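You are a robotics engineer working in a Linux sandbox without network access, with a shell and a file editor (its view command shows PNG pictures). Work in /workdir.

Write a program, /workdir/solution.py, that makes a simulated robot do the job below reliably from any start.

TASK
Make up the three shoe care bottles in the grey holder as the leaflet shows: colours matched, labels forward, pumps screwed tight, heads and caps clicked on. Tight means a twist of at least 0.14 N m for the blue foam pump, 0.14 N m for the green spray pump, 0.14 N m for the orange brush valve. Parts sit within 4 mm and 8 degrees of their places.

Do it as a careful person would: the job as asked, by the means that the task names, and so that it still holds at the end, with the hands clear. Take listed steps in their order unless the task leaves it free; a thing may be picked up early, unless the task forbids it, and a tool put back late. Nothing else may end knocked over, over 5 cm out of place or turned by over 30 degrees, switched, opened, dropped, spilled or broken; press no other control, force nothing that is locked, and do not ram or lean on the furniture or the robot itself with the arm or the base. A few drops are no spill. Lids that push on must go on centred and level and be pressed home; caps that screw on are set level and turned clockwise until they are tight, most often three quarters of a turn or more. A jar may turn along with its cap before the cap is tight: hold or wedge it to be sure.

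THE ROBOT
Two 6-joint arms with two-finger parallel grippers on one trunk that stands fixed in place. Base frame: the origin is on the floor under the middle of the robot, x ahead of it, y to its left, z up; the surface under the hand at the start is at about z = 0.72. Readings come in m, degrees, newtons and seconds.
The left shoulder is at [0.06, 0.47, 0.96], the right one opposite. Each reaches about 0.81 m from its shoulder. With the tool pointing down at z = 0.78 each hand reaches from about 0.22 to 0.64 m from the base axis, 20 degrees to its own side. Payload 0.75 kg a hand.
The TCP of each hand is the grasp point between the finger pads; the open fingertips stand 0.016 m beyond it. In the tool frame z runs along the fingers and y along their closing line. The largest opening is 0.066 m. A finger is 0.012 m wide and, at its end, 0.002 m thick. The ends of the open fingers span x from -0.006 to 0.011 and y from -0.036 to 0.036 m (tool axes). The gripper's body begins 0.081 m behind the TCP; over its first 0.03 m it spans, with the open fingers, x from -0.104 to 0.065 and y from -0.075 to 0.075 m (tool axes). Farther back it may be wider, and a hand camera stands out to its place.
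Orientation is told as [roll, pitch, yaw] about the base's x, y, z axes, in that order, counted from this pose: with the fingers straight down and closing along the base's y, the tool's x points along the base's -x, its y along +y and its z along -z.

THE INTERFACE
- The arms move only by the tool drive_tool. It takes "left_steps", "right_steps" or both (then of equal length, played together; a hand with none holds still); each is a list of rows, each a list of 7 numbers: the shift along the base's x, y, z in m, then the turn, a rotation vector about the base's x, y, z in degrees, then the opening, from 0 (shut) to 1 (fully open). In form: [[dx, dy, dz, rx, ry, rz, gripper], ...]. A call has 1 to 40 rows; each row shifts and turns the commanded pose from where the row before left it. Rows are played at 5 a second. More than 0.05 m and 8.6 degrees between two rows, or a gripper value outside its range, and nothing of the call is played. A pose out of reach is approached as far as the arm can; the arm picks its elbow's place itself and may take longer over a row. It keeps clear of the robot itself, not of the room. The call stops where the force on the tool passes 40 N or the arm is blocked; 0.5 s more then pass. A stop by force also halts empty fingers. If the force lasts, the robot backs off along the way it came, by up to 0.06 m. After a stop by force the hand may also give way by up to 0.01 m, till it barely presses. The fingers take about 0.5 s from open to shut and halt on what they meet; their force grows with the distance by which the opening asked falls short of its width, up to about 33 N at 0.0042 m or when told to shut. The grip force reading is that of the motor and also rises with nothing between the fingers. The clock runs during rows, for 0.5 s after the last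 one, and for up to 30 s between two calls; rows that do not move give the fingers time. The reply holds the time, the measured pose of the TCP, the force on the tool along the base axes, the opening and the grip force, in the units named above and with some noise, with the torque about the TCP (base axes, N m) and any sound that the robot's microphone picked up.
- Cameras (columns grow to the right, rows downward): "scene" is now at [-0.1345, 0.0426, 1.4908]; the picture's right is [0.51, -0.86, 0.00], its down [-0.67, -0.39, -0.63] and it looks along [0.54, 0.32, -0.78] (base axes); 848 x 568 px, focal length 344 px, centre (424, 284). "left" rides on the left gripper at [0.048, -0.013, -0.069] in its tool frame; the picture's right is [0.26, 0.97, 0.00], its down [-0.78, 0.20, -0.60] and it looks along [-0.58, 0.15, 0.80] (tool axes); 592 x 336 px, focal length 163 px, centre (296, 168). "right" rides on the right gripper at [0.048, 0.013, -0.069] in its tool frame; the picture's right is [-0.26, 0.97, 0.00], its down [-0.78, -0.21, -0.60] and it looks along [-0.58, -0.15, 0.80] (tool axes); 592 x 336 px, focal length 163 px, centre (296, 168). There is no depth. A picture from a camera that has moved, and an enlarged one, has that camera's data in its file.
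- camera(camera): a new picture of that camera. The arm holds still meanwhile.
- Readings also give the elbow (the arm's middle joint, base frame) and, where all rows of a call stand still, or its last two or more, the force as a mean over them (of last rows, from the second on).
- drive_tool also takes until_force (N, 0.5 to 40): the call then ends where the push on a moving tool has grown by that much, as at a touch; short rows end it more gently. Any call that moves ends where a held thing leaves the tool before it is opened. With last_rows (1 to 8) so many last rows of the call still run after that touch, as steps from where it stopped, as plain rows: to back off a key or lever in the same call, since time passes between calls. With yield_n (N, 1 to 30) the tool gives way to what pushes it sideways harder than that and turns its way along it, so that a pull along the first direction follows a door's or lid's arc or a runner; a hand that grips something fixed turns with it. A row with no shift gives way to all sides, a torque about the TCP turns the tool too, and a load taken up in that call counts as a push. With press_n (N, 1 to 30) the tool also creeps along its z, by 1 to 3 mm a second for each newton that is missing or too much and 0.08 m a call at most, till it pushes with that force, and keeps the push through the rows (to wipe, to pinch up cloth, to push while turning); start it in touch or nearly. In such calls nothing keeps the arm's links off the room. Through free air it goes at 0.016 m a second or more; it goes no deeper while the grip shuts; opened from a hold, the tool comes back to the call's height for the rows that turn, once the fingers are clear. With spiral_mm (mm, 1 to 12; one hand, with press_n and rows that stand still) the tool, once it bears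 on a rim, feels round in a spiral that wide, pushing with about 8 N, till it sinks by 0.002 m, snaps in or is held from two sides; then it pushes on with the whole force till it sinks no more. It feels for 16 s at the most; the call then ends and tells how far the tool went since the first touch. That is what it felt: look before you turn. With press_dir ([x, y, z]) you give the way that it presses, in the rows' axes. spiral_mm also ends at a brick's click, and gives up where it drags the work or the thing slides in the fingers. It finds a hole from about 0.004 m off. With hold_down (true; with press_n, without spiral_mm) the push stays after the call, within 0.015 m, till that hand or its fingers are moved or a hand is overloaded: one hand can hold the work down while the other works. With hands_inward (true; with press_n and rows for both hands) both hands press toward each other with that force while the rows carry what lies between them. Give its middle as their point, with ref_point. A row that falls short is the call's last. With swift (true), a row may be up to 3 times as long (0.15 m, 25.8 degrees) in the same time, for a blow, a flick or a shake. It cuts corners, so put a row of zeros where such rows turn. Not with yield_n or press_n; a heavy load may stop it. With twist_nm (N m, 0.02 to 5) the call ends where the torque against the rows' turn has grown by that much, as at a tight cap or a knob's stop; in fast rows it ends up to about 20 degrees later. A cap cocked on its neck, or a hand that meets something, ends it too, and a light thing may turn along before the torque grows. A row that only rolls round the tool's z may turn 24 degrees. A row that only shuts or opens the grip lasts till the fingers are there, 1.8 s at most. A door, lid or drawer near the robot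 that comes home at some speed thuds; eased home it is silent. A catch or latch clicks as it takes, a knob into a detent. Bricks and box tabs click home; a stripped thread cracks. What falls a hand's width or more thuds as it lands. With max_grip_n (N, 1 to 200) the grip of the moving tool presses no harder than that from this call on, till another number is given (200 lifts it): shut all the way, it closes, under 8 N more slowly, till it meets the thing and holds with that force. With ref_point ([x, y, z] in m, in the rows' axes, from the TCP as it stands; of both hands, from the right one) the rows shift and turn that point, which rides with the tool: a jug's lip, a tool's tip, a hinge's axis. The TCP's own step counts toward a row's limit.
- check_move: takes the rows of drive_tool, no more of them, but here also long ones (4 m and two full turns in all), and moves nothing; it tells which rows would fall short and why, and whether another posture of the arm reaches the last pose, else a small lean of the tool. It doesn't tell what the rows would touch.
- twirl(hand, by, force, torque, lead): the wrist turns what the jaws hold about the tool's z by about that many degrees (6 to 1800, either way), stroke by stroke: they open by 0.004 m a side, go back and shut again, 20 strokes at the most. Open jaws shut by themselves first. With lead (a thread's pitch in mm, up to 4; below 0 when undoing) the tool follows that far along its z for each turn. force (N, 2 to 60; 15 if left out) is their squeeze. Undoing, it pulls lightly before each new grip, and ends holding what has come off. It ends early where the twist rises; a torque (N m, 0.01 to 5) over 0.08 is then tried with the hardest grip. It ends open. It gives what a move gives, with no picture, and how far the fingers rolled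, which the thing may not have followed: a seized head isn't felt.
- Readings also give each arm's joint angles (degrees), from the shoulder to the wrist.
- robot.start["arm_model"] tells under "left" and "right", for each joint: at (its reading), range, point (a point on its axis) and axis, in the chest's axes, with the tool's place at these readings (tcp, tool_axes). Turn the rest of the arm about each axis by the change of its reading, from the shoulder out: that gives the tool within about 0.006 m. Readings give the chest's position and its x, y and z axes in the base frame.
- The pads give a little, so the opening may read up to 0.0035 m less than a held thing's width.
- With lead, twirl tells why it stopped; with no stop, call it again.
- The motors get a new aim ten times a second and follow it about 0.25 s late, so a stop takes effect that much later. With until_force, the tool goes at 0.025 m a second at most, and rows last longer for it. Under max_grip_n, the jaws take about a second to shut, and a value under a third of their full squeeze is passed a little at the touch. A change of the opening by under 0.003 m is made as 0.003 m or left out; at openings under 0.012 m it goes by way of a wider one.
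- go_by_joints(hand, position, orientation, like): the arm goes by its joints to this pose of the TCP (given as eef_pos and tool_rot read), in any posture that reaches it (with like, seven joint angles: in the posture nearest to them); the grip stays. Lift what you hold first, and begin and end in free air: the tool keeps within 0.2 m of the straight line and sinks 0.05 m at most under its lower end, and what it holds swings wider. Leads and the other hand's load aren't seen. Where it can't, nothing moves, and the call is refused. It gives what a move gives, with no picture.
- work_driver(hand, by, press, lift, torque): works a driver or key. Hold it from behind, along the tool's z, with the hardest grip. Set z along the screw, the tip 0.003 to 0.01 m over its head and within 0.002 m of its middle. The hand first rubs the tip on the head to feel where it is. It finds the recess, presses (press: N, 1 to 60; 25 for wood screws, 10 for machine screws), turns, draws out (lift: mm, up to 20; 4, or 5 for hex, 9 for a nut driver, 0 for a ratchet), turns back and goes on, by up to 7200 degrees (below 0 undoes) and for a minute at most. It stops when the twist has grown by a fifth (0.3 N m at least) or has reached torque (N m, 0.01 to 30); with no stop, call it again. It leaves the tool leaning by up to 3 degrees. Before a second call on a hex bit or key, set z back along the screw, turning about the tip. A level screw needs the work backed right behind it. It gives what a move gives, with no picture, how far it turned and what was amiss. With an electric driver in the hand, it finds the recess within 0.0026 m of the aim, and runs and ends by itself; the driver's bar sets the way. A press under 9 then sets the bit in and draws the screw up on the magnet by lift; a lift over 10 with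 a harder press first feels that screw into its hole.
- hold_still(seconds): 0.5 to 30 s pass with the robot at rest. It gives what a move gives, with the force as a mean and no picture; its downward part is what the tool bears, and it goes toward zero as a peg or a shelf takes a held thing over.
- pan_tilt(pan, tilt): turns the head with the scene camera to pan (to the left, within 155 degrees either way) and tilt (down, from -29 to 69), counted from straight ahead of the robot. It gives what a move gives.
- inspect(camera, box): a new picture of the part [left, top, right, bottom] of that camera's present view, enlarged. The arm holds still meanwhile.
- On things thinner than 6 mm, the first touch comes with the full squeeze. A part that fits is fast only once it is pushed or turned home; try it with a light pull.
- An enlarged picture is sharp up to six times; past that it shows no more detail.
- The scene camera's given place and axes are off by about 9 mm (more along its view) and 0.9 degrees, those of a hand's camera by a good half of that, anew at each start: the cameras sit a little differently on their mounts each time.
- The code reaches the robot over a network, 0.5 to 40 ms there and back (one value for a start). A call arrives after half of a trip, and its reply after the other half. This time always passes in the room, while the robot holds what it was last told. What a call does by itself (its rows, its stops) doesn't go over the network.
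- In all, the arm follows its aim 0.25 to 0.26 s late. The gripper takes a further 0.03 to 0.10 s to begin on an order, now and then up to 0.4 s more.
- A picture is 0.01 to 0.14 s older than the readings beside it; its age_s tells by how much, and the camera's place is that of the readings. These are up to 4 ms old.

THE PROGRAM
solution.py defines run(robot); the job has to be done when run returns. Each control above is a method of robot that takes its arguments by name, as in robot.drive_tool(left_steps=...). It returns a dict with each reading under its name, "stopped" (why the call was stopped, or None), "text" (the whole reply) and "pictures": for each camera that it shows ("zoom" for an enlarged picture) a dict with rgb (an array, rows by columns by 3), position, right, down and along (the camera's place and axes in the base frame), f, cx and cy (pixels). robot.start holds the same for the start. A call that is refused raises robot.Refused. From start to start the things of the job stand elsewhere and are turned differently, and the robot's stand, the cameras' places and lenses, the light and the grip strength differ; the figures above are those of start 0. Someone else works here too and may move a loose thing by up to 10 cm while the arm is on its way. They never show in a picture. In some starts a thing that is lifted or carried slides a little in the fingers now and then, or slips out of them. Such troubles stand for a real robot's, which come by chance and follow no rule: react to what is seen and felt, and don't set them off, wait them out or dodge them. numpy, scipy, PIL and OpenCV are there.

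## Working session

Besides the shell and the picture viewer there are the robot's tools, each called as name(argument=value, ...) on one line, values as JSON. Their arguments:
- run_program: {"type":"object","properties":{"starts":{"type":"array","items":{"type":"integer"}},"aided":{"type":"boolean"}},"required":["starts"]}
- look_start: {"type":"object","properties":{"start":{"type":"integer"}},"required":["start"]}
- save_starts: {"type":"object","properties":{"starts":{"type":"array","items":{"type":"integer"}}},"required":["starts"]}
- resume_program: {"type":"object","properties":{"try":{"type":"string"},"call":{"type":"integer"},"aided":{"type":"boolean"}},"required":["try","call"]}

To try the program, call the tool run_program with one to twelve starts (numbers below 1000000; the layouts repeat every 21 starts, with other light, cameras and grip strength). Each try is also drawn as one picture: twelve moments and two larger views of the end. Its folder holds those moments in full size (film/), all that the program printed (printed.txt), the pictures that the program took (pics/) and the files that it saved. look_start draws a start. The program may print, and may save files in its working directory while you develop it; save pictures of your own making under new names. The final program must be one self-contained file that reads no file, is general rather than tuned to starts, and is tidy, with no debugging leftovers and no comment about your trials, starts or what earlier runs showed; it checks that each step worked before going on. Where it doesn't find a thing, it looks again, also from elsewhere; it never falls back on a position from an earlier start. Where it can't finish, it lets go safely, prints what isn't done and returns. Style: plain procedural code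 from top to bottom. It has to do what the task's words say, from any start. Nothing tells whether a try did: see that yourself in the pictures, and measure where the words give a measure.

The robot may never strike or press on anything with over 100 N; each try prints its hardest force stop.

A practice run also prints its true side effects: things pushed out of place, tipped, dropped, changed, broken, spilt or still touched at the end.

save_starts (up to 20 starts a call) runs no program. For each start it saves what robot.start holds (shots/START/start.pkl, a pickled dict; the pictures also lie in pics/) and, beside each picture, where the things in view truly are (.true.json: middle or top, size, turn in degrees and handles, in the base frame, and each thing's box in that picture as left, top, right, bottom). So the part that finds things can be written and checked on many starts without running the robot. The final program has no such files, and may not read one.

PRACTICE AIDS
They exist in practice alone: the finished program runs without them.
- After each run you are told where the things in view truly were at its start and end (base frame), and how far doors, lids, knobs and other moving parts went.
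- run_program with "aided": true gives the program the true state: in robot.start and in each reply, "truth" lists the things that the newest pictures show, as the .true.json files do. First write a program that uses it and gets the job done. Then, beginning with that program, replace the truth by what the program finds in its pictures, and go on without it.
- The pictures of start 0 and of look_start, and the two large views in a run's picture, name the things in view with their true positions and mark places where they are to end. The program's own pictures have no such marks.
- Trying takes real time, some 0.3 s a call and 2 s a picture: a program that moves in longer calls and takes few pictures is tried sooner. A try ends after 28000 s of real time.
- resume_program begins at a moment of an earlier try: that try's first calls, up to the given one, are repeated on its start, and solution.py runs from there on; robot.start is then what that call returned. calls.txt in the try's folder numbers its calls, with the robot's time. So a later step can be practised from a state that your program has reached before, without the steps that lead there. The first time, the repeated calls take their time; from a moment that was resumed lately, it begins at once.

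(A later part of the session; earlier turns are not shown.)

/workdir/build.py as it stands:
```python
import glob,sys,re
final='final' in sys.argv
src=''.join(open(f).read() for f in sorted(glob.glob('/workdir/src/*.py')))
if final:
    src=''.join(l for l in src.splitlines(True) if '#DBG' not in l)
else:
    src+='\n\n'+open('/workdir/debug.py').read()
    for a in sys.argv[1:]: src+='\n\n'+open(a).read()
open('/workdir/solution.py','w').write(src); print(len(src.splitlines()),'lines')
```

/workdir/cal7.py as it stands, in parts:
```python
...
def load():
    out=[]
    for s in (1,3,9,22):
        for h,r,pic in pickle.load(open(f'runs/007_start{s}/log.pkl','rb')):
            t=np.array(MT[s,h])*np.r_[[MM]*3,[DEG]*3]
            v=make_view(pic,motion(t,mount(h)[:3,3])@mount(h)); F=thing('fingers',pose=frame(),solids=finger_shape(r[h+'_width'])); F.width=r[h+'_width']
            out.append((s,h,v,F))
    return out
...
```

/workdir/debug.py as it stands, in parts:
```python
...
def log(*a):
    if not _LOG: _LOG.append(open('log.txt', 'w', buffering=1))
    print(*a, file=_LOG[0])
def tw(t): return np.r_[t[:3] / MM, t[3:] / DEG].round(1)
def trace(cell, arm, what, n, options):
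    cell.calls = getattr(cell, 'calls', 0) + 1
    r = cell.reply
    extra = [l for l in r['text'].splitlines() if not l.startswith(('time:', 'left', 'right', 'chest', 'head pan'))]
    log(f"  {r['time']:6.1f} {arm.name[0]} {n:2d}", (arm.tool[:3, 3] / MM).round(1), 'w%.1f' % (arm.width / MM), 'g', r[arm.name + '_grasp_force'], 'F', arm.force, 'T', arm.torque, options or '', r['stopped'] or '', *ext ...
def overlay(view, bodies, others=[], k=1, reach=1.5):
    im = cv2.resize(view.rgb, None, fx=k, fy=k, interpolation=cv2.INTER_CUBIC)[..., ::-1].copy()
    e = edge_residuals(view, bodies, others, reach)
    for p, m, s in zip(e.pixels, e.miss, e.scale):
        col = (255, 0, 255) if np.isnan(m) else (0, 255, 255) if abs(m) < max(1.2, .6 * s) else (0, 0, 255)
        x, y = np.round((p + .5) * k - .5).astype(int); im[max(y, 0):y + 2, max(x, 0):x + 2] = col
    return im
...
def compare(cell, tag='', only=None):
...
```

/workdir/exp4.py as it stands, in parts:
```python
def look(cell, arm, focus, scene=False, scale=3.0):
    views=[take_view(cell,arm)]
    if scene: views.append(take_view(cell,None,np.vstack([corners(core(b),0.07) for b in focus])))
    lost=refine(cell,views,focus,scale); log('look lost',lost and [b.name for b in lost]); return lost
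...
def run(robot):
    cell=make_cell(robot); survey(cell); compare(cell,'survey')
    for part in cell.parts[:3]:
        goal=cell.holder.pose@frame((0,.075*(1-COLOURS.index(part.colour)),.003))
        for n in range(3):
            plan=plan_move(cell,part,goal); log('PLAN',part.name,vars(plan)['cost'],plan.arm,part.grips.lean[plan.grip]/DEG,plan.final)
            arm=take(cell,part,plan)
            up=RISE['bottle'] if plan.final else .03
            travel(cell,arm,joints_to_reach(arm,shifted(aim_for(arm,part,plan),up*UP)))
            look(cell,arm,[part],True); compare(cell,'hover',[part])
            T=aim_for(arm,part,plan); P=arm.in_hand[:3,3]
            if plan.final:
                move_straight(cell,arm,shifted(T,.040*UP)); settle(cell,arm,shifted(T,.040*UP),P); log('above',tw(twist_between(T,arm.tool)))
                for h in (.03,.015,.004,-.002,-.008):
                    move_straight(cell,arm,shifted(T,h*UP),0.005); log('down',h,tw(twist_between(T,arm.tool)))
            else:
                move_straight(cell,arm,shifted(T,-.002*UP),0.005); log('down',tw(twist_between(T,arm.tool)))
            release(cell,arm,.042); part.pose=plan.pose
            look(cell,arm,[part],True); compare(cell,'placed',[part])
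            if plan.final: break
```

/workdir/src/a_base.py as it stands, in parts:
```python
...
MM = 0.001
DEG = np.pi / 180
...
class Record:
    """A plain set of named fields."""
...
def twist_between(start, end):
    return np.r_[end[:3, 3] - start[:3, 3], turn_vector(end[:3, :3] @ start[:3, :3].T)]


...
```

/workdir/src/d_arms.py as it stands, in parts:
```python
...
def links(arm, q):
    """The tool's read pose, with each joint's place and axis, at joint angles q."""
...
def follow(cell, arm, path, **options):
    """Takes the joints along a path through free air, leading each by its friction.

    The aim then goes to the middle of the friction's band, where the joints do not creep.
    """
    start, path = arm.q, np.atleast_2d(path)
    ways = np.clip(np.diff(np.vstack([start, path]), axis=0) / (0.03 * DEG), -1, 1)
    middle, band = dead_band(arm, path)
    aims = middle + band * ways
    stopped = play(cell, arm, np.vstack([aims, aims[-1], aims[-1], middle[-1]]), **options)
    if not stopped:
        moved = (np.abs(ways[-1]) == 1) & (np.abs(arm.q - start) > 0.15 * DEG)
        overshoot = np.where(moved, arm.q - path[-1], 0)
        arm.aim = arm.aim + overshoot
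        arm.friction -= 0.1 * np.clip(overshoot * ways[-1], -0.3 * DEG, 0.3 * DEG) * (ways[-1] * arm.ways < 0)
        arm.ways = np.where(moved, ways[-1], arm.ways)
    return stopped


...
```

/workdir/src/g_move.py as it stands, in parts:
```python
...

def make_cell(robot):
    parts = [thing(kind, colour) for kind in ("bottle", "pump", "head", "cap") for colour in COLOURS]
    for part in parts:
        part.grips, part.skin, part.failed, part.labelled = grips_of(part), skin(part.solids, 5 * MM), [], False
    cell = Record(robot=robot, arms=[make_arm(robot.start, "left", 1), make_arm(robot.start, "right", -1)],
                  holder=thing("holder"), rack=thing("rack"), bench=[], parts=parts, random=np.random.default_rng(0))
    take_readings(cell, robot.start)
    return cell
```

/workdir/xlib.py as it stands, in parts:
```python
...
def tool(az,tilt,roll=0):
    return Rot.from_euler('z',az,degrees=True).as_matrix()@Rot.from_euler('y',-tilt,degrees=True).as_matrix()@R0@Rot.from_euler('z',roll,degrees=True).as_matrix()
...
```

run_program(starts=[3], aided=true)

```text
start 3: the program ran to its end; ended at 267 s after 135 calls; force stops 1, the hardest at 42 N; side effects: none; picture: runs/011_start3/film.png
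truly, at the start (base frame, m): blue bottle middle [0.329, 0.093, 0.771], turned -70.0 degrees; green bottle middle [0.489, 0.201, 0.771], turned -158.0 degrees; orange bottle middle [0.392, 0.176, 0.771], turned -50.0 degrees; blue foam pump middle [0.371, -0.154, 0.737], turned 84.0 degrees; blue foam head middle [0.338, -0.049, 0.729], turned 111.0 degrees; pale blue cap middle [0.459, 0.084, 0.74], turned 28.0 degrees; green spray pump middle [0.431, -0.09, 0.737], turned -30.0 degrees; green spray button middle [0.329, -0.313, 0.729], turned -88.0 degrees; pale green cap middle [0.442, -0.153, 0.74], turned -62.0 degrees; orange brush valve middle [0.535, -0.162, 0.737], turned 161.0 degrees; orange brush head middle [0.39, 0.07, 0.731], turned 157.0 degrees; pale orange cap middle [0.392, -0.009, 0.74], turned 8.0 degrees; neutral polish lid middle [0.62, -0.2, 0.74], turned -80.0 degrees; yellow tray middle [0.455, 0.355, 0.731], turned -90.0 degrees; neutral polish tin middle [0.62, -0.2, 0.731], turned -80.0 degrees; dryer door middle [0.58, -0.517, 0.844], turned to 0.0 degrees (shut 0.0, open 110.0)
truly, at the end (base frame, m): blue bottle middle [0.541, 0.056, 0.783], turned -90.0 degrees; green bottle middle [0.332, 0.052, 0.771], turned -130.0 degrees; orange bottle middle [0.425, 0.203, 0.771], turned -96.0 degrees; blue foam pump middle [0.371, -0.154, 0.737], turned 84.0 degrees; blue foam head middle [0.338, -0.049, 0.729], turned 111.0 degrees; pale blue cap middle [0.458, 0.076, 0.74], turned 31.0 degrees; green spray pump middle [0.431, -0.09, 0.737], turned -30.0 degrees; green spray button middle [0.329, -0.313, 0.729], turned -88.0 degrees; pale green cap middle [0.442, -0.153, 0.74], turned -62.0 degrees; orange brush valve middle [0.535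, -0.162, 0.737], turned 161.0 degrees; orange brush head middle [0.339, 0.012, 0.731], turned -82.0 degrees; pale orange cap middle [0.392, -0.009, 0.74], turned 8.0 degrees; neutral polish lid middle [0.62, -0.2, 0.74], turned -80.0 degrees; neutral polish tin middle [0.62, -0.2, 0.731], turned -80.0 degrees; grey cloth middle [0.707, 0.009, 0.722], its own corners [[0.572, 0.132, 0.722], [0.581, -0.117, 0.724], [0.833, -0.111, 0.722], [0.824, 0.139, 0.722]], 100% lying open; black polish lid middle [0.71, -0.23, 0.74], turned -110.0 degrees
truly, parts that move: dryer door turns from 0 (shut) to 110 (open) degrees: 0 at the start, 0 to 0 on the way, 0 at the end; dryer dial turns from 0 (shut) to 180 (open) degrees: 0 at the start, 0 to 0 on the way, 0 at the end
```

```bash
cd /workdir && cut -c1-250 runs/011_start3/log.txt | grep -v guess | head -120
```

```text
     5.6 l 23 [ 280.3  500.2 1028.2] w65.9 g 0.0 F [-0.1  1.3  0.2] T [ 0.04 -0.03  0.02]  
    10.0 r 19 [ 280.  -500.8 1028.5] w65.9 g 0.0 F [ 1.3  0.  -0.1] T [-0.03  0.   -0.02]  
FIT 1 cam None sd None head [ 0.3 -0.6  0.1  0.   0.   0. ] Ho:1026/1088 R:360/360 bB:283/316 gB:149/205 oB:264/264 bP:340/384 gP:316/319 oP:386/515 bH:51/70 gH:70/70 oH:49/49 bC:238/256 gC:227/227 oC:94/94
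    30.9 r 23 [ 329.6 -149.6  968.7] w65.9 g 0.0 F [-0.4 -0.1  0.2] T [-0.03  0.   -0.05]  
FIT 2 cam [15.5 -9.6  5.9  1.6  2.2 -0.7] sd [1.3 1.9 1.  0.3 0.2 0.1] head [0. 0. 0. 0. 0. 0.] Ho:145/162 R:62/63 bB:75/99 oB:23/25 bP:77/78 gP:67/70 oP:25/39 bH:14/23 gH:18/28 oH:10/10 gC:34/34 oC:26/26 oP[-0.2 -1.1 -0.1  0.  -0.1  0.1]
    34.5 r 12 [381.4 -92.3 931.5] w65.9 g 0.1 F [ 1.   1.  -0.3] T [-0.02  0.04  0.02]  
FIT 3 cam [ 0.4 -2.5 -1.2  0.2 -0.2 -0.3] sd [0.8 0.9 0.6 0.1 0.2 0.1] head [0. 0. 0. 0. 0. 0.] Ho:290/302 R:64/64 bB:65/96 gB:38/48 oB:11/11 bP:23/23 gP:90/105 oP:55/71 bH:31/38 oH:11/11 bC:25/36 gC:68/68 oC:51/51 gB[-1.1  0.7 -0.   0.  -0.   0.1] o
    40.1 r 23 [ 294.5 -506.5 1033.7] w65.9 g 0.0 F [ 0.3  0.3 -0.1] T [ 0.   -0.02 -0.05]  
    45.5 l 24 [330.2 100.3 969.8] w65.9 g 0.0 F [ 0.4 -1.7  0.7] T [0.02 0.03 0.  ]  
FIT 4 cam [21.1 -4.6  3.3  2.   1.7 -0.3] sd [1.8 1.6 1.2 0.3 0.3 0.2] head [0. 0. 0. 0. 0. 0.] Ho:138/158 bB:76/97 gB:22/28 oB:76/89 bP:48/50 gP:0/2 bH:16/26 oH:5/5 bC:31/34 oC:21/21 bC[ 1.   0.2  0.  -0.  -0.  -0. ]
    48.8 l 11 [379.5  40.9 928.6] w65.9 g 0.0 F [ 1.  -1.8  0.5] T [-0.04 -0.01  0.  ]  
FIT 5 cam [-2.2  1.3 -0.3 -0.4 -0.3  0.4] sd [1.1 0.9 0.8 0.1 0.2 0.1] head [0. 0. 0. 0. 0. 0.] Ho:260/283 R:34/35 bB:2/2 gB:110/124 oB:4/4 bP:35/38 gP:61/73 oP:3/33 bH:18/32 oH:19/19 bC:52/57 gC:31/31 oC:54/54 gB[ 0.7 -0.1 -0.   0.   0.   2.7]
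FIT 6 cam [-2.2  1.2 -0.4 -0.4 -0.3  0.4] sd [1.1 0.9 0.8 0.1 0.2 0.1] head [0. 0. 0. 0. 0. 0.] Ho:261/283 R:33/34 bB:2/2 gB:109/124 oB:4/4 bP:35/38 gP:60/73 bH:18/32 oH:19/19 bC:52/57 gC:30/31 oC:54/54 gB[ 0.7 -0.1 -0.   0.   0.   2.8]
label blue bottle [[70, 60], [0, 0], [0, 0], [0, 0]]
label green bottle [[54, 0], [0, 0], [0, 0], [0, 0]]
label orange bottle [[46, 39], [0, 0], [0, 0], [27, 0]]
    55.1 l 22 [585.  324.4 879.5] w65.9 g 0.0 F [ 0.3  0.3 -1.2] T [ 0.03 -0.05 -0.04]  
FIT 7 cam [ 3.5 -0.4  0.9 -0.1 -0.1  0.3] sd [1.6 1.  1.  0.2 0.2 0.2] head [0. 0. 0. 0. 0. 0.] Ho:136/188 gB:98/109 oB:94/94 oP:3/28 oH:32/33 oC:2/2
FIT 8 cam [ 3.5 -0.5  0.9 -0.1 -0.1  0.3] sd [1.6 1.1 1.  0.2 0.2 0.2] head [0. 0. 0. 0. 0. 0.] Ho:135/188 gB:98/109 oB:94/94 oH:32/33 oC:2/2
label green bottle [[54, 0], [0, 0], [70, 0], [70, 70]]
TRUTH survey bB[-1.2  0.9 -0.2]y-1 gB[-0.8  0.  -0.2]y0 oB[-0.3  0.7 -0.1]y0 bP[-0.2 -0.8 -1.7] gP[-0.1  0.2 -1.7] oP[-10.   -0.7  18.4] bH[ 0.9  1.8 -0. ] gH[-0.8 -0.7 -0. ] oH[ 0.5  0.9 -0. ] bC[1.8 0.6 0. ] gC[-0.5 -0.3 -0. ] oC[-0.2  0.7  0. ]
PLAN blue bottle 0.39425959551805784 0 -20.0 True
    62.9 l 30 [316.7  74.7 847.9] w53.0 g 0.1 F [ 0.5 -0.2 -0.3] T [ 0.03  0.01 -0.04]  
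FIT 9 cam [ 0.3  1.5  0.2 -0.  -0.  -0.1] sd [0.8 0.7 0.5 0.1 0.2 0.1] head [0. 0. 0. 0. 0. 0.] Ho:270/273 R:4/4 bB:111/120 oB:11/11 bP:14/16 gP:109/120 oP:11/65 bH:8/10 oH:14/14 bC:18/18 gC:70/70 oC:69/69 bB[ 0.2  0.2 -0.   0.   0.   1.2] gP[ 0.1 -1
FIT 10 cam [ 0.4  1.5  0.2  0.  -0.  -0.1] sd [0.8 0.7 0.5 0.1 0.2 0.1] head [0. 0. 0. 0. 0. 0.] Ho:269/273 R:4/4 bB:111/120 oB:11/11 bP:14/16 gP:110/120 bH:7/10 oH:14/14 bC:18/18 gC:70/70 oC:69/69 bB[ 0.2  0.2 -0.   0.   0.   1.2] gP[ 0.1 -1.   0.7 
look lost ['orange pump']
    66.0 l 11 [338.4  83.1 785.5] w53.0 g 0.1 F [-0.5 -1.3 -0.7] T [ 0.03  0.02 -0.02]  
    67.3 l  4 [339.5  83.  785.8] w53.0 g 0.1 F [-0.4  1.5 -1.1] T [-0.03  0.05  0.03]  
    68.6 l  4 [339.6  82.9 785.8] w53.0 g 0.0 F [ 0.4  0.1 -0.5] T [-0.01 -0.01 -0.01]  
    69.9 l  4 [339.6  82.8 785.9] w53.0 g 0.0 F [-0.8  0.7 -0.5] T [0.02 0.   0.01]  
    71.3 l  4 [339.5  82.7 786. ] w53.0 g 0.1 F [ 0.1 -0.2  0.1] T [0.02 0.01 0.01]  
    72.6 l  4 [339.7  82.5 786.1] w53.0 g 0.0 F [ 0.2 -0.8 -0.5] T [ 0.03 -0.02 -0.02]  
    73.9 l  4 [339.6  82.5 786.1] w53.0 g 0.0 F [-0.2 -0.4  0.3] T [ 0.02  0.   -0.03]  
at grip [ 0.6  0.1 -0.   0.2 -0.2 -0.1]
    75.8 l  4 [339.3  82.4 786.2] w41.7 g 19.8 F [ 0.8 -0.7  0.6] T [-0.01 -0.07  0.  ] {'max_grip_n': 20} 
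in hand [-0.5 -0.  -0.1 -0.1 -0.1 -0. ]
    78.2 l  9 [339.7  81.4 825.4] w41.7 g 19.6 F [ 0.3 -1.6 -2.2] T [ 0.01  0.01 -0.03]  
FIT 11 cam [ 0.2  0.2 -0.2 -0.1 -0.1  0. ] sd [0.6 0.5 0.5 0.1 0.1 0.1] head [0. 0. 0. 0. 0. 0.] Ho:306/307 bB:112/140 oB:15/15 gP:106/112 oP:1/47 oH:11/11 bC:31/33 gC:49/49 oC:67/70 bB[-2.  -0.3  0.3  0.2  1.5  0.2]
FIT 12 cam [ 0.2  0.2 -0.2 -0.1 -0.1  0. ] sd [0.6 0.5 0.5 0.1 0.1 0.1] head [0. 0. 0. 0. 0. 0.] Ho:307/307 bB:113/140 oB:15/15 gP:106/112 oH:11/11 bC:31/33 gC:49/49 oC:67/70 bB[-2.  -0.3  0.3  0.2  1.5  0.2]
look lost ['orange pump']
in hand [-3.2 -1.  -1.3  0.6 -1.5  0. ]
TRUTH lifted bB[-1.5  1.3  0.4]y1 true[-189.  111.   90.] yaw-70.0 tilt0 mine tilt1.5
    84.1 l 25 [529.3  44.2 838.7] w41.7 g 19.6 F [ 1.9 -2.6 -1.7] T [0.   0.03 0.  ]  
FIT 13 cam [-0.2 -1.   0.  -0.1 -0.3 -0. ] sd [0.9 0.6 0.7 0.2 0.2 0.1] head [-0.3 -0.1  0.1  0.  -0.   0. ] Ho:465/490 R:23/25 bB:89/123 gB:32/34 oB:110/110 gP:90/91 oP:14/70 bH:8/13 oH:16/16 bC:71/77 gC:15/15 oC:55/61 gB[ 0.3 -0.8  0.  -0.  -0.  -2
FIT 14 cam [-0.1 -1.  -0.1 -0.1 -0.2 -0. ] sd [0.9 0.6 0.7 0.2 0.2 0.1] head [-0.3 -0.2  0.1  0.  -0.   0. ] Ho:466/491 R:23/25 bB:89/123 gB:32/34 oB:110/110 gP:90/91 bH:8/13 oH:16/16 bC:70/76 gC:15/15 oC:55/61 gB[ 0.4 -0.8  0.  -0.  -0.  -2.9] oB[ 1
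look lost ['orange pump']
TRUTH hover bB[-0.3 -0.3  1.2]y1 true[  1.  73. 103.] yaw-91.0 tilt1 mine tilt0.8
    86.5 l  6 [526.5  46.4 823.6] w41.7 g 19.8 F [-1.6  1.8 -2. ] T [-0.05 -0.03  0.02]  
    87.8 l  4 [529.1  44.9 827.8] w41.7 g 19.9 F [ 0.1 -0.8 -2.3] T [-0.01  0.01 -0.03]  
    89.2 l  4 [529.7  44.7 829.5] w41.7 g 19.6 F [ 0.6 -0.3 -1. ] T [0.02 0.03 0.02]  
    90.5 l  4 [529.2  43.3 829.9] w41.7 g 19.4 F [-1.8  2.5 -2.8] T [ 0.03 -0.03  0.02]  
    91.8 l  4 [530.9  42.8 830.5] w41.7 g 18.5 F [ 0.6 -0.2 -1.5] T [ 0.    0.01 -0.02]  
    93.2 l  4 [529.   44.9 827.7] w41.7 g 19.8 F [ 1.2  0.  -1.5] T [ 0.02  0.05 -0.01]  
    94.5 l  4 [530.3  43.5 828.7] w41.7 g 19.8 F [ 0.8 -0.2 -1.7] T [-0.02 -0.03 -0.02]  
above [ 0.2 -0.8 40.3 -0.3 -0.1  0.1]
    96.4 l  7 [529.4  44.1 822.6] w41.7 g 19.6 F [-1.2  1.4  1.3] T [0.14 0.16 0.03]  
down 0.03 [-0.6 -0.2 34.2  0.1 -0.1 -0. ]
    98.5 l  8 [539.2  44.3 822.5] w41.7 g 19.9 F [-4.   5.4  8.5] T [ 0.25 -0.05  0.13]  
down 0.015 [ 9.2 -0.  34.1 -1.  -1.6  0.1]
   101.4 l 11 [544.8  45.3 805.4] w41.7 g 20.1 F [ 0.1  2.3 13.4] T [0.26 0.08 0.13]  
down 0.004 [14.7  1.  17.  -0.9 -2.1  0.5]
   103.7 l  9 [548.5  46.  794. ] w41.7 g 19.6 F [ 7.9 -3.7  8.4] T [ 0.17  0.02 -0.05]  
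down -0.002 [18.5  1.7  5.7 -1.1 -2.4  0.4]
   106.0 l  9 [548.2  45.8 792.9] w41.7 g 19.3 F [15.8 -5.9 10.4] T [ 0.14 -0.16 -0.1 ]  
down -0.008 [18.1  1.5  4.6 -1.6 -2.3  0.3]
   108.0 l  4 [548.   46.6 792.6] w48.8 g 0.1 F [ 0.3 -1.1  0.2] T [0.03 0.02 0.02]  
   110.7 l 11 [499.2  51.9 819. ] w48.8 g 0.1 F [-1.   0.4 -0.8] T [ 0.02 -0.04  0.02]  
FIT 15 cam [-0.3 -0.5  0.2  0.1 -0.2 -0. ] sd [0.6 0.4 0.4 0.1 0.2 0.1] head [-0.  -0.1  0.1  0.   0.   0. ] Ho:505/544 R:8/14 bB:26/72 gB:30/35 oB:132/132 gP:158/160 oP:22/87 bH:3/8 oH:39/39 bC:52/57 gC:30/30 oC:91/96 bB[ 0.4  1.5 -1.3  0.4 -0.4 -0.
FIT 16 cam [-0.3 -0.5  0.2  0.1 -0.2 -0. ] sd [0.6 0.4 0.4 0.1 0.2 0.1] head [ 0.  -0.2  0.1  0.   0.   0. ] Ho:505/543 R:8/14 bB:27/71 gB:30/35 oB:132/132 gP:158/160 bH:3/8 oH:39/39 bC:51/56 gC:30/30 oC:92/96 bB[ 0.4  1.6 -1.9  0.5  0.1 -0.4]
look lost ['orange pump']
TRUTH placed bB[-22.6   0.5 -11.1]y-0 true[23. 76. 63.] yaw-90.0 tilt63 mine tilt0.5
PLAN green bottle 2.344491606914132 0 -40.0 True
   115.8 l 18 [466.9 177.3 852.9] w52.6 g 0.1 F [ 0.6 -1.7  0.1] T [0.03 0.02 0.03]  
FIT 17 cam [ 0.2  0.8  0.3  0.   0.2 -0.1] sd [0.9 0.8 0.5 0.2 0.2 0.3] head [0. 0. 0. 0. 0. 0.] Ho:3/6 bB:0/15 gB:110/112 oB:91/92 oH:15/15 bC:21/21 gB[ 0.8  1.3 -0.   0.  -0.   2.7]
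look lost []
   118.7 l 11 [501.2 182.2 802.8] w52.6 g 0.0 F [ 0.4 -1.1 -0.9] T [-0.01 -0.04 -0.03]  
   120.0 l  4 [498.2 187.1 800.1] w52.6 g 0.3 F [-0.5  0.6 -0.3] T [ 0.   -0.01 -0.02]  
at grip [ 0.  -0.3  1.  -0.3  0.1  0.4]
   121.7 l  4 [498.3 187.1 800.2] w41.7 g 18.8 F [-0.4  0.2 -0.5] T [-0.04  0.    0.  ] {'max_grip_n': 20} 
in hand [-0.5 -0.5  1.  -0.1  0.2  0.5]
   124.0 l  9 [497.5 187.  838.5] w41.7 g 18.9 F [ 0.   0.1 -1.6] T [0.05 0.09 0.  ]  
FIT 18 cam [-0.  -0.1 -0.1 -0.   0.   0. ] sd [0.9 0.9 0.8 0.2 0.2 0.3] head [0. 0. 0. 0. 0. 0.] Ho:1/1 gB:40/127 oB:22/22 bC:6/6 gB[-0.1 -1.  -0.4 -2.2  0.5 -1.6]
look lost None
in hand [-0.5 -0.5  1.  -0.1  0.2  0.5]
TRUTH lifted gB[-8.9 -2.   0.3]y1 true[-20. 223.  89.] yaw-159.0 tilt1 mine tilt0.5
   134.6 l 46 [441.4 100.2 873.3] w41.7 g 19.6 F [-1.   2.2  0.3] T [ 0.    0.02 -0.01]  
   135.7 l 46 [439.  100.7 857.4] w41.7 g 19.1 F [-0.7  2.3  0.7] T [ 0.02  0.02 -0.03]  
FIT 19 cam [-0.4 -0.7 -0.6 -0.1  0.2 -0. ] sd [0.8 0.9 0.4 0.2 0.2 0.1] head [-0.1 -0.1  0.1  0.   0.   0. ] Ho:211/219 bB:0/1 gB:61/129 oB:91/111 gP:27/28 oH:58/58 bC:67/74 oC:103/103 gB[ 1.7  8.7 -4.2  6.9 -3.  -4.9] oH[ 1.3  0.6  0.   0.   0.  -0.
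look lost []
TRUTH hover gB[ 0.8 -0.7 -4.4]y-4 true[-96. 148. 108.] yaw-91.0 tilt1 mine tilt6.7
   138.0 l 22 [448.5  91.3 837.5] w41.7 g 19.0 F [-0.4  0.3  8.5] T [-0.01 -0.05 -0.05]  
   139.6 l  4 [447.5  93.3 833.9] w42.5 g 21.6 F [ 0.   2.4 13.8] T [ 0.1  -0.26  0.05]  
   140.3 l  4 [444.2  95.5 833.8] w42.5 g 21.6 F [ 3.   3.1 13.8] T [ 0.19 -0.61  0.1 ]  
   141.1 l  4 [419.4  83.8 821.2] w42.1 g 20.7 F [-3.   1.8  0.9] T [ 0.06 -0.07 -0.03]  
   142.4 l  4 [432.6  94.9 841.5] w42.1 g 21.2 F [-5.7  6.4  1. ] T [-0.07 -0.05  0.02]  
   143.1 l  4 [433.6  94.  845. ] w42.1 g 21.3 F [-5.5  8.3  0.8] T [-0.06  0.01  0.  ]  
   143.8 l  4 [439.3  86.4 874.7] w42.1 g 20.4 F [-2.3  4.6  1.3] T [-0.07  0.02  0.03]  
above [-97.8 130.9  65.6  -3.7  -2.7  -0. ]
   152.0 l 38 [431.6  96.3 824.3] w42.1 g 19.6 F [-4.7  6.  -0.2] T [-0.05 -0.06  0.03]  
down 0.03 [-105.5  140.8   15.3    0.2    0.1    0.1]
   160.5 l 40 [432.7  95.3 813.8] w42.1 g 19.4 F [-0.3 -0.1 -0.2] T [ 0.04  0.07 -0.05]  
down 0.015 [-104.4  139.8    4.7   -0.2   -0.3   -0.2]
   168.8 l 39 [431.   97.2 803. ] w42.1 g 19.5 F [-2.4  3.9  1. ] T [ 0.08 -0.07  0.02]  
down 0.004 [-106.1  141.7   -6.     0.3    0.    -0.4]
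   177.4 l 40 [431.   94.9 802.6] w41.7 g 19.7 F [-2.9  2.5  4.5] T [ 0.13 -0.01  0.  ]  
down -0.002 [-106.1  139.5   -6.5   -0.    -0.5   -0.4]
   185.9 l 40 [430.3  93.1 801.9] w41.7 g 19.1 F [-1.9  2.1 10.4] T [ 0.06 -0.24  0.01]  
down -0.008 [-106.8  137.6   -7.1    0.    -1.3   -0.9]
   188.3 l  4 [430.2  93.9 799. ] w48.8 g 0.1 F [ 2.5 -4.  -0.6] T [-0.01  0.01 -0.04]  
   191.0 l 11 [416.2  88.  832.8] w48.8 g 0.1 F [ 2.3 -3.3 -0.6] T [0.07 0.03 0.02]  
FIT 20 cam [ 0.7 -0.5  0.  -0.1 -0.  -0. ] sd [0.6 0.7 0.3 0.2 0.2 0.1] head [ 0.   0.2  0.  -0.   0.  -0. ] Ho:203/219 oB:97/112 gP:190/193 oP:121/158 oH:32/45 bC:0/43 gC:70/70 oC:90/90 oB[-0.9  2.2  0.   0.  -0.  -1.1] oP[ 0.8  1.7  0.2 -0.4  0.1 -
FIT 21 cam [ 0.7 -0.5  0.1 -0.1 -0.  -0. ] sd [0.6 0.7 0.3 0.2 0.2 0.1] head [ 0.   0.2  0.  -0.   0.  -0. ] Ho:203/219 oB:97/112 gP:191/193 oP:121/158 oH:32/45 gC:70/70 oC:90/90 oB[-0.9  2.2  0.   0.  -0.  -1. ] oP[ 0.7  1.7  0.2 -0.4  0.1 -1.2] oH[
look lost ['blue cap']
TRUTH placed gB[ 108.  -119.     2.8]y-6 true[-108.  119.   51.] yaw-84.0 tilt0 mine tilt0.0
PLAN orange bottle 3.1095706353368264 0 0.0 False
   193.3 l 29 [408.1 118.  821.2] w52.6 g 0.1 F [ 0.6  3.5 24.9] T [ 0.33 -0.61  0.11]  
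FIT 22 cam [ 0.2  0.1  0.1  0.  -0.1  0. ] sd [0.7 0.8 0.5 0.2 0.2 0.2] head [0. 0. 0. 0. 0. 0.] Ho:1/2 oB:110/129 oH:18/18 bC:3/39
FIT 23 cam [ 0.1  0.   0.1  0.  -0.1  0. ] sd [0.7 0.8 0.5 0.2 0.2 0.2] head [0. 0. 0. 0. 0. 0.] Ho:1/2 oB:110/129 oH:18/18
look lost ['blue cap']
   194.5 l 29 [411.8 121.2 819.7] w52.6 g 0.0 F [ 0.8  3.4 22.5] T [ 0.45 -0.45  0.14]  
```

```bash
cd /workdir && ls runs/011_start3 | head -30 | tr '\n' ' '; sed -n '62,74p' runs/011_start3/calls.txt | cut -c1-300; cd runs/011_start3; python3 - <<'E'
import cv2,numpy as np
a=[cv2.imread(f'fit{k:03d}.jpg') for k in (12,17,18)]
b=cv2.imread('fit014.jpg'); c=cv2.imread('fit016.jpg')
top=np.hstack([x[:336,:592] for x in a]); W=top.shape[1]
pad=lambda x: np.pad(x,((0,0),(0,W-x.shape[1]),(0,0)))
cv2.imwrite('/workdir/v/a.png',np.vstack([top,pad(b),pad(c)]))
E
```

```text
calls.txt film film.png fit001.jpg fit002.jpg fit003.jpg fit004.jpg fit005.jpg fit006.jpg fit007.jpg fit008.jpg fit009.jpg fit010.jpg fit011.jpg fit012.jpg fit013.jpg fit014.jpg fit015.jpg fit016.jpg fit017.jpg fit018.jpg fit019.jpg fit020.jpg fit021.jpg fit022.jpg fit023.jpg fit024.jpg fit025.jpg fit026.jpg fit027.jpg 62 121.7 s drive_tool
63 124.0 s drive_tool
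64 124.0 s camera
65 124.2 s camera
66 134.6 s drive_tool
67 135.7 s drive_tool
68 135.7 s camera
69 135.8 s inspect
70 136.1 s camera
71 138.0 s drive_tool
72 139.6 s drive_tool
73 140.3 s drive_tool
74 141.1 s drive_tool
```

View /workdir/v/a.png

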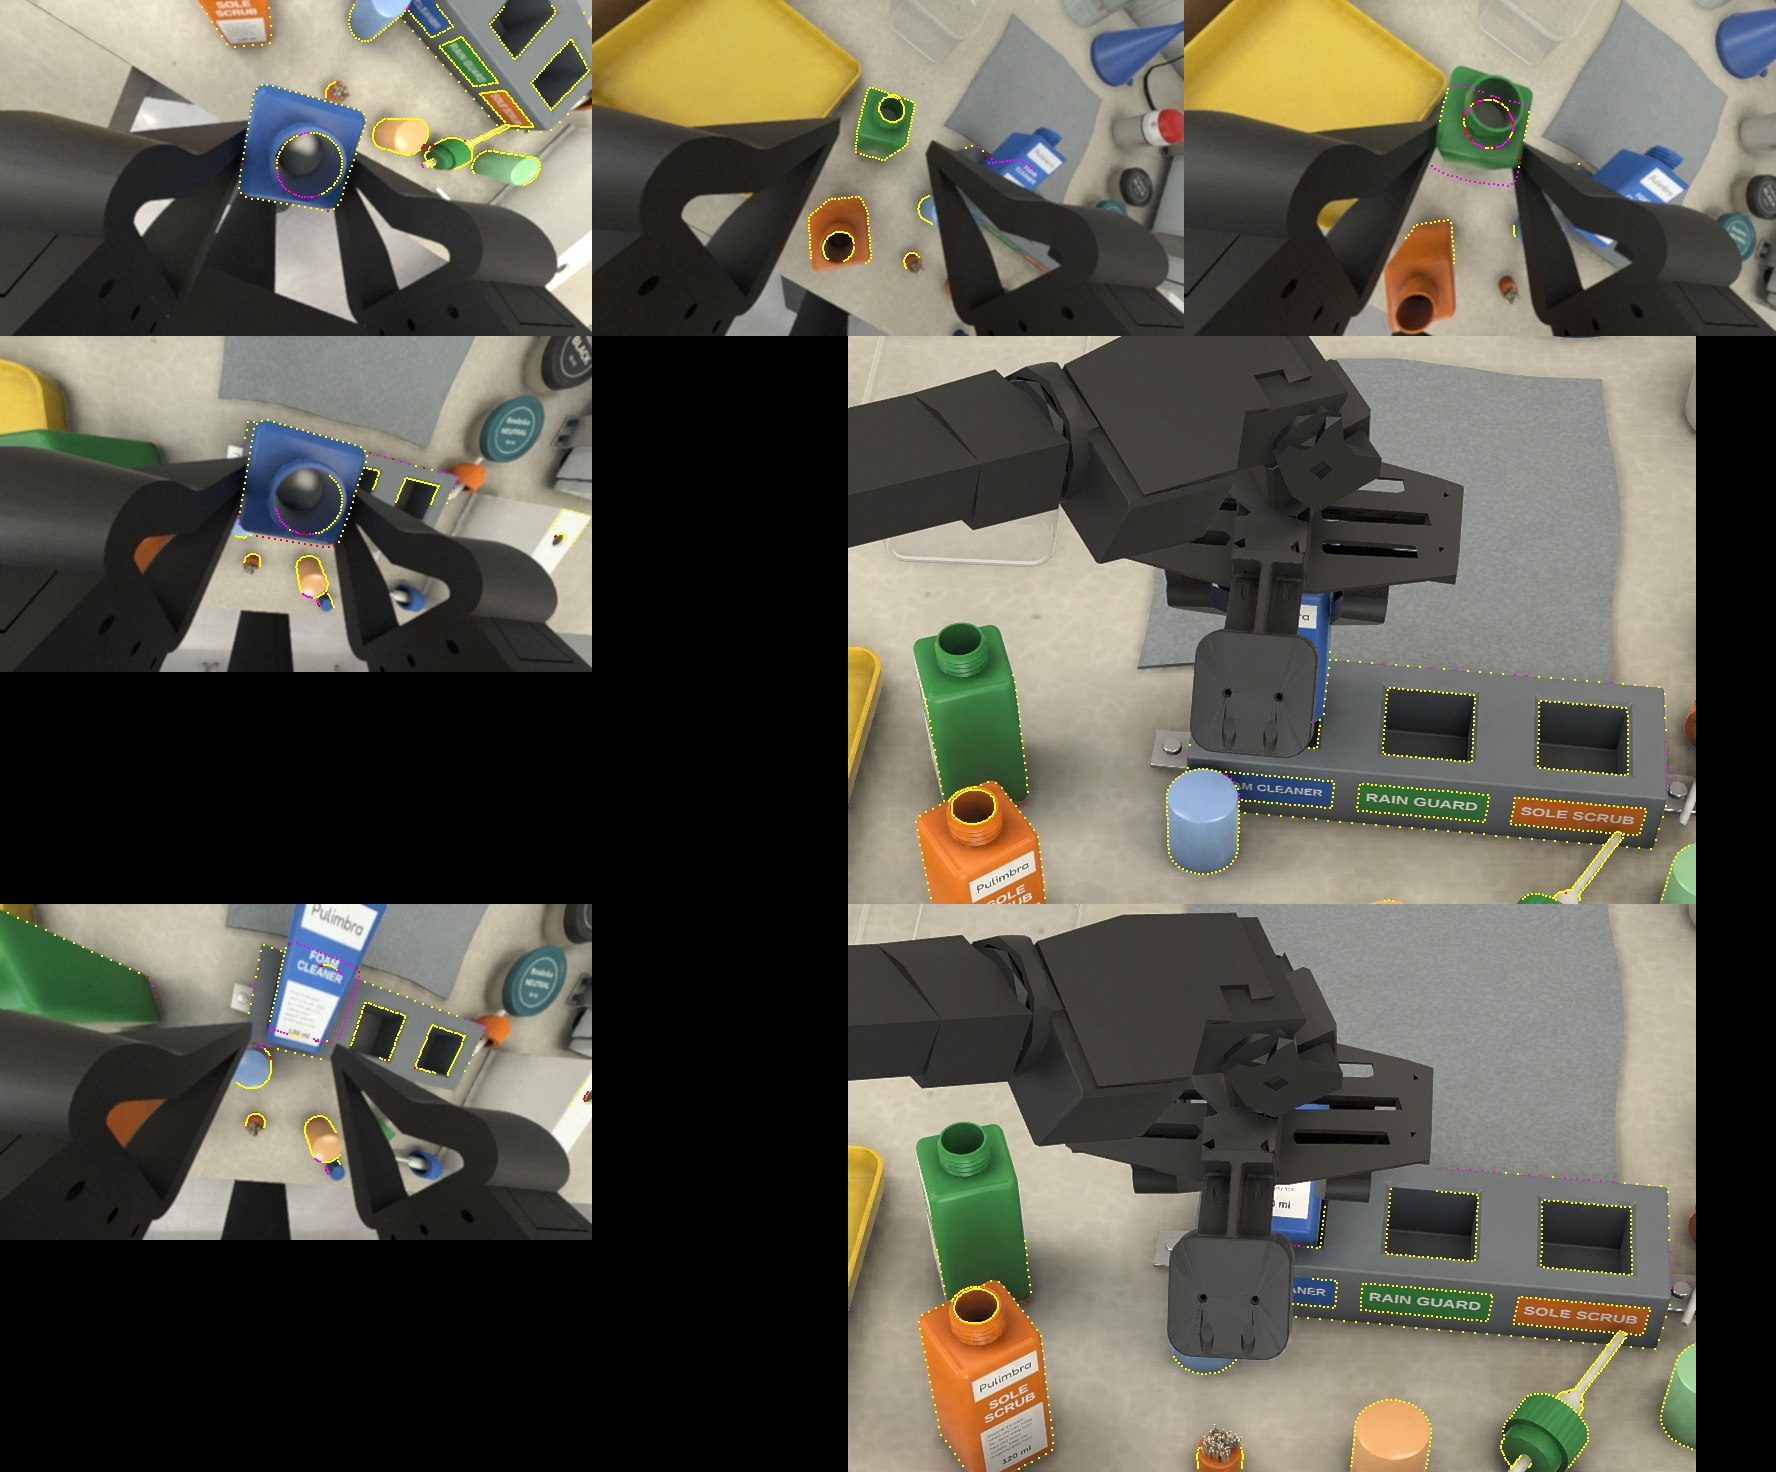

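```bash
cd /workdir && python3 - <<'E'
s=open('debug.py').read()
old=s[s.index('def trace('):s.index('def overlay(')]
new='''KNOWN = ('time:', 'chest ', 'head pan') + tuple(a + '_' + b for a in ('left', 'right') for b in ('eef_pos', 'tool_rot', 'ft_force', 'wrist_torque', 'width', 'grasp_force', 'joint angles', 'elbow'))
def trace(cell, arm, what, n, options):
    r = cell.reply
    extra = [l for l in r['text'].splitlines() if not l.startswith(KNOWN)]
    log(f"  #{cell.robot.n} {r['time']:6.1f} {arm.name[0]} {n:2d}", (arm.tool[:3, 3] / MM).round(1), 'w%.1f' % (arm.width / MM), 'g', r[arm.name + '_grasp_force'], 'F', arm.force, 'T', arm.torque, options or '', r['stopped'] or '', *extra)
class Spy:
    def __init__(self, robot, n=0): self.robot, self.n, self.start, self.Refused, self.moves = robot, n, robot.start, robot.Refused, []
    def __getattr__(self, name):
        def call(**k):
            r = getattr(self.robot, name)(**k); self.n += 1
            if name == 'drive_tool':
                with open('moves.pkl', 'ab') as f: pickle.dump((self.n, k, {a: b for a, b in r.items() if a not in ('truth', 'pictures')}), f)
            return r
        return call
import sys, types
_m = types.ModuleType('recmod'); _m.Record = Record; Record.__module__ = 'recmod'; sys.modules['recmod'] = _m
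def checkpoint(cell, name=''):
    spy = cell.robot; cell.robot = None
    pickle.dump(cell, open(f'cp{spy.n}.pkl', 'wb')); cell.robot = spy; log('CHECKPOINT', spy.n, name)
def restore(robot, run, n):
    cell = pickle.load(open(f'/workdir/runs/{run}/cp{n}.pkl', 'rb')); cell.robot = Spy(robot, n); return cell
'''
s=s.replace(old,new); open('debug.py','w').write(s)
p='src/g_move.py'; s=open(p).read()
s=s.replace("def make_cell(robot):\n","def make_cell(robot):\n    robot = Spy(robot)  #DBG\n"); open(p,'w').write(s)
p='src/d_arms.py'; s=open(p).read()
s=s.replace("        arm.aim = arm.aim + overshoot\n","        log('      q', (arm.q / DEG).round(0), 'err', ((arm.q - path[-1]) / DEG).round(2), 'way', ways[-1].round(0), tw(twist_between(links(arm, path[-1]).tool, links(arm, arm.q).tool))[:3])  #DBG\n        arm.aim = arm.aim + overshoot\n"); open(p,'w').write(s)
s=open('exp4.py').read()
s=s.replace("    for part in cell.parts[:3]:\n","    checkpoint(cell,'survey')\n    for part in cell.parts[1:2]:\n").replace("            look(cell,arm,[part],True); compare(cell,'hover',[part])\n","            look(cell,arm,[part],True); compare(cell,'hover',[part]); checkpoint(cell,'hover'); return\n")
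open('exp4.py','w').write(s)
E
python3 build.py exp4.py
```

```text
1511 lines
```

run_program(starts=[3], aided=true)

```text
start 3: the program ran to its end; ended at 95 s after 38 calls; force stops 0; side effects: cs spray bottle is still touched; picture: runs/012_start3/film.png
truly, at the start (base frame, m): blue bottle middle [0.329, 0.093, 0.771], turned -70.0 degrees; green bottle middle [0.489, 0.201, 0.771], turned -158.0 degrees; orange bottle middle [0.392, 0.176, 0.771], turned -50.0 degrees; blue foam pump middle [0.371, -0.154, 0.737], turned 84.0 degrees; blue foam head middle [0.338, -0.049, 0.729], turned 111.0 degrees; pale blue cap middle [0.459, 0.084, 0.74], turned 28.0 degrees; green spray pump middle [0.431, -0.09, 0.737], turned -30.0 degrees; green spray button middle [0.329, -0.313, 0.729], turned -88.0 degrees; pale green cap middle [0.442, -0.153, 0.74], turned -62.0 degrees; orange brush valve middle [0.535, -0.162, 0.737], turned 161.0 degrees; orange brush head middle [0.39, 0.07, 0.731], turned 157.0 degrees; pale orange cap middle [0.392, -0.009, 0.74], turned 8.0 degrees; neutral polish lid middle [0.62, -0.2, 0.74], turned -80.0 degrees; yellow tray middle [0.455, 0.355, 0.731], turned -90.0 degrees; neutral polish tin middle [0.62, -0.2, 0.731], turned -80.0 degrees; dryer door middle [0.58, -0.517, 0.844], turned to 0.0 degrees (shut 0.0, open 110.0)
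truly, at the end (base frame, m): blue bottle middle [0.329, 0.093, 0.771], turned -70.0 degrees; green bottle middle [0.516, -0.023, 0.824], turned -89.0 degrees; orange bottle middle [0.392, 0.176, 0.771], turned -50.0 degrees; blue foam pump middle [0.371, -0.154, 0.737], turned 84.0 degrees; blue foam head middle [0.338, -0.049, 0.729], turned 111.0 degrees; pale blue cap middle [0.459, 0.084, 0.74], turned 28.0 degrees; green spray pump middle [0.431, -0.09, 0.737], turned -30.0 degrees; green spray button middle [0.329, -0.313, 0.729], turned -88.0 degrees; pale green cap middle [0.442, -0.153, 0.74], turned -62.0 degrees; orange brush valve middle [0.535, -0.162, 0.737], turned 161.0 degrees; orange brush head middle [0.39, 0.07, 0.731], turned 157.0 degrees; pale orange cap middle [0.392, -0.009, 0.74], turned 8.0 degrees; neutral polish lid middle [0.62, -0.2, 0.74], turned -80.0 degrees; grey cloth middle [0.707, 0.009, 0.722], its own corners [[0.572, 0.132, 0.722], [0.581, -0.117, 0.724], [0.833, -0.111, 0.722], [0.824, 0.139, 0.722]], 100% lying open; neutral polish tin middle [0.62, -0.2, 0.731], turned -80.0 degrees; black polish lid middle [0.71, -0.23, 0.74], turned -110.0 degrees
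truly, parts that move: dryer door turns from 0 (shut) to 110 (open) degrees: 0 at the start, 0 to 0 on the way, 0 at the end; dryer dial turns from 0 (shut) to 180 (open) degrees: 0 at the start, 0 to 0 on the way, 0 at the end
```

```bash
cd /workdir && cut -c1-330 runs/012_start3/log.txt | grep -v -e guess -e FIT -e label; tail -3 runs/012_start3/calls.txt
```

```text
  #1    5.6 l 23 [ 280.3  500.2 1028.2] w65.9 g 0.0 F [-0.1  1.3  0.2] T [ 0.04 -0.03  0.02]   left joints allow a turn about the tool's z of: [160.0, -180.0]
      q [  8. -26. 121.   0.  85.   8.] err [-0.15  0.15  0.24  0.21 -0.31 -0.07] way [ 1. -1.  1.  0. -1.  1.] [ 0.3  0.2 -1.8]
  #2   10.0 r 19 [ 280.  -500.8 1028.5] w65.9 g 0.0 F [ 1.3  0.  -0.1] T [-0.03  0.   -0.02]   right joints allow a turn about the tool's z of: [180.0, -160.0]
      q [ -8. -25. 121.  -0.  85.  -8.] err [-0.05  0.38  0.   -0.17  0.1  -0.14] way [-1. -1.  1.  0.  0. -1.] [ 0.  -0.8 -1.5]
  #11   32.2 r 23 [ 329.7 -150.8  969. ] w65.9 g 0.0 F [-1.2 -1.5 -0.3] T [ 0.04 -0.02 -0.01]   right joints allow a turn about the tool's z of: [140.0, -210.0]
      q [52. 10. 95. -4. 70. 36.] err [ 0.26 -0.08  0.33 -0.53 -0.35  0.64] way [ 1.  1. -1. -1. -1.  1.] [-0.3 -0.1 -1. ]
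  #13   35.8 r 12 [380.8 -93.6 929.8] w65.9 g 0.1 F [-0.3 -0.8 -0.9] T [0.03 0.01 0.02]   right joints allow a turn about the tool's z of: [170.0, -170.0]
      q [53. 16. 98. -4. 43.  2.] err [-0.16 -0.17  0.22 -0.44  0.22  0.36] way [ 1.  1.  1.  1. -1. -1.] [ 0.9 -2.9 -0.1]
  #15   41.6 r 23 [ 295.9 -504.  1035.7] w65.9 g 0.0 F [1.1 0.2 0.4] T [ 0.    0.04 -0.02]   right joints allow a turn about the tool's z of: [180.0, -160.0]
      q [ -7. -26. 121.  -0.  85.  -8.] err [ 0.49 -0.17 -0.3  -0.14  0.04 -0.7 ] way [-1. -1.  1.  1.  1. -1.] [1.  1.3 2.2]
  #16   46.9 l 24 [329.6 101.  969.9] w65.9 g 0.0 F [-0.5 -0.4  0.2] T [-0.01  0.    0.01]   left joints allow a turn about the tool's z of: [210.0, -130.0]
      q [-55.  18.  84.   4.  75. -39.] err [-0.06  0.1  -0.14  0.2   0.5  -0.39] way [-1.  1. -1.  1. -1. -1.] [-0.4  1.  -0.1]
  #18   50.3 l 11 [380.6  40.7 928.6] w65.9 g 0.0 F [ 0.7 -1.4  0.3] T [-0.05 -0.01  0.03]   left joints allow a turn about the tool's z of: [180.0, -170.0]
      q [-55.  20.  92.   2.  43.  -6.] err [ 0.18  0.    0.3  -0.27 -0.41  0.34] way [-0.  1.  1. -1. -1.  1.] [ 0.6  0.8 -1.4]
  #20   56.8 l 22 [586.7 324.6 880.1] w65.9 g 0.0 F [ 1.6  0.3 -0.9] T [ 0.02  0.01 -0.06]   left joints allow a turn about the tool's z of: [50.0, -290.0]
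      q [  1.  36.  86. -54.  61. 121.] err [ 0.14  0.12 -0.25 -0.23  0.04  0.26] way [ 1.  1. -1. -1.  1.  1.] [1.6 0.8 0.7]
TRUTH survey bB[-1.   1.  -0.2]y-1 gB[-0.6  0.  -0.2]y0 oB[-0.2  0.8 -0.1]y-0 bP[-0.6 -0.3 -0.4] gP[-0.1  0.3 -1.8] oP[-10.3  -0.7  18.6] bH[ 0.7  1.7 -0. ] gH[-0.8 -0.7 -0. ] oH[0.3 0.7 0. ] bC[1.7 0.7 0. ] gC[-0.7 -0.5 -0. ] oC[-0.2  0.7  0. ]
CHECKPOINT 23 survey
PLAN green bottle 1.4289672064769527 0 -50.0 True
  #24   66.2 l 38 [484.4 248.1 823.6] w53.0 g 0.1 F [ 1.1  0.  -0.6] T [ 0.01  0.01 -0.04]   left joints allow a turn about the tool's z of: [220.0, -130.0]
      q [-12.  26. 121. -90.  38. -46.] err [ 0.06 -0.18  0.07  0.14 -0.14 -0.23] way [ 0.  1.  0. -1. -1.  1.] [0.2 0.8 0.7]
look lost []
  #26   69.6 l 11 [502.  202.8 779.3] w53.0 g 0.1 F [0.2 0.3 0.8] T [-0.01 -0.02 -0.01]   left joints allow a turn about the tool's z of: [210.0, -130.0]
      q [-19.  37. 113. -98.  34. -42.] err [ 0.12 -0.    0.41 -0.11 -0.12  0.24] way [-1.  1. -1. -1. -1.  1.] [-1.7  2.1 -1.9]
  #27   70.9 l  4 [504.7 199.9 781.7] w53.0 g 0.1 F [ 0.5  0.9 -1.3] T [0.   0.05 0.06]   left joints allow a turn about the tool's z of: [210.0, -130.0]
      q [-19.  37. 112. -98.  34. -42.] err [-0.14 -0.01 -0.16 -0.12 -0.23 -0.06] way [-1.  0. -1.  1.  1. -1.] [ 1.  -0.8  0.5]
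  #28   72.2 l  4 [504.4 200.1 781.4] w53.0 g 0.1 F [ 0.2 -0.1 -0.5] T [-0.02  0.01 -0.02]   left joints allow a turn about the tool's z of: [210.0, -130.0]
      q [-19.  37. 112. -98.  34. -42.] err [-0.   -0.01  0.03 -0.66  0.2   0.74] way [ 0.  0.  0.  1. -1. -1.] [ 0.6 -0.6  0.9]
  #29   73.6 l  4 [503.6 200.5 780.9] w53.0 g 0.1 F [ 0.4  0.  -1. ] T [ 0.   -0.02  0.  ]   left joints allow a turn about the tool's z of: [210.0, -130.0]
      q [-19.  37. 112. -97.  34. -43.] err [ 0.03 -0.02 -0.07  0.3   0.15 -0.14] way [ 0.  0.  0.  1. -1. -1.] [-0.1 -0.2  0.4]
at grip [-0.1 -0.3 -0.4  0.5 -0.  -0.3]
  #30   75.3 l  4 [503.9 200.8 780.5] w41.7 g 19.4 F [ 0.3 -0.3 -0.1] T [ 0.   -0.02 -0.04] {'max_grip_n': 20}  left_mean force: [0.83, -0.29, -0.2] right_mean force: [0.05, 0.05, 0.0] left joints allow a turn about the tool's z of: [210.0, -130.0]
in hand [ 1.   0.6 -0.2 -0.1  0.5 -0.5]
  #31   77.6 l  9 [505.5 200.7 820. ] w41.7 g 19.4 F [ 1.3  0.1 -2.7] T [ 0.02 -0.02 -0.03]   left joints allow a turn about the tool's z of: [220.0, -120.0]
      q [-19.  30. 113. -90.  33. -52.] err [-0.03  0.16 -0.16 -0.43 -0.24  0.26] way [ 0. -1.  0.  1. -0. -1.] [ 1.6 -0.1 -0.4]
look lost []
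in hand [ 3.5  0.5  2.7 -0.7  3.9 -0. ]
TRUTH lifted gB[ 0.8 -1.6  1. ]y-1 true[-27. 221.  90.] yaw-158.0 tilt0 mine tilt3.4
  #34   87.2 l 72 [380.8 221.3 898.3] w41.7 g 19.2 F [-2.   2.1 -1.3] T [-0.01 -0.05  0.04]   left joints allow a turn about the tool's z of: [170.0, -170.0]
  #35   94.2 l 72 [522.7 -31.2 834.4] w41.7 g 19.2 F [ 0.8 -2.1 -0.5] T [-0.02 -0.02  0.  ]   left joints allow a turn about the tool's z of: [70.0, -270.0]
      q [-59.  61.  45.  48.  56. 100.] err [-0.11  0.22 -0.52 -0.17  0.51  0.3 ] way [-0.  1. -0.  1. -1. -1.] [-0.7 -0.5  0.2]
look lost []
TRUTH hover gB[1.8 1.1 1.9]y-2 true[ -2.  -3. 104.] yaw-89.0 tilt4 mine tilt0.7
CHECKPOINT 38 hover
36 94.2 s camera
37 94.2 s inspect
38 94.9 s camera
```

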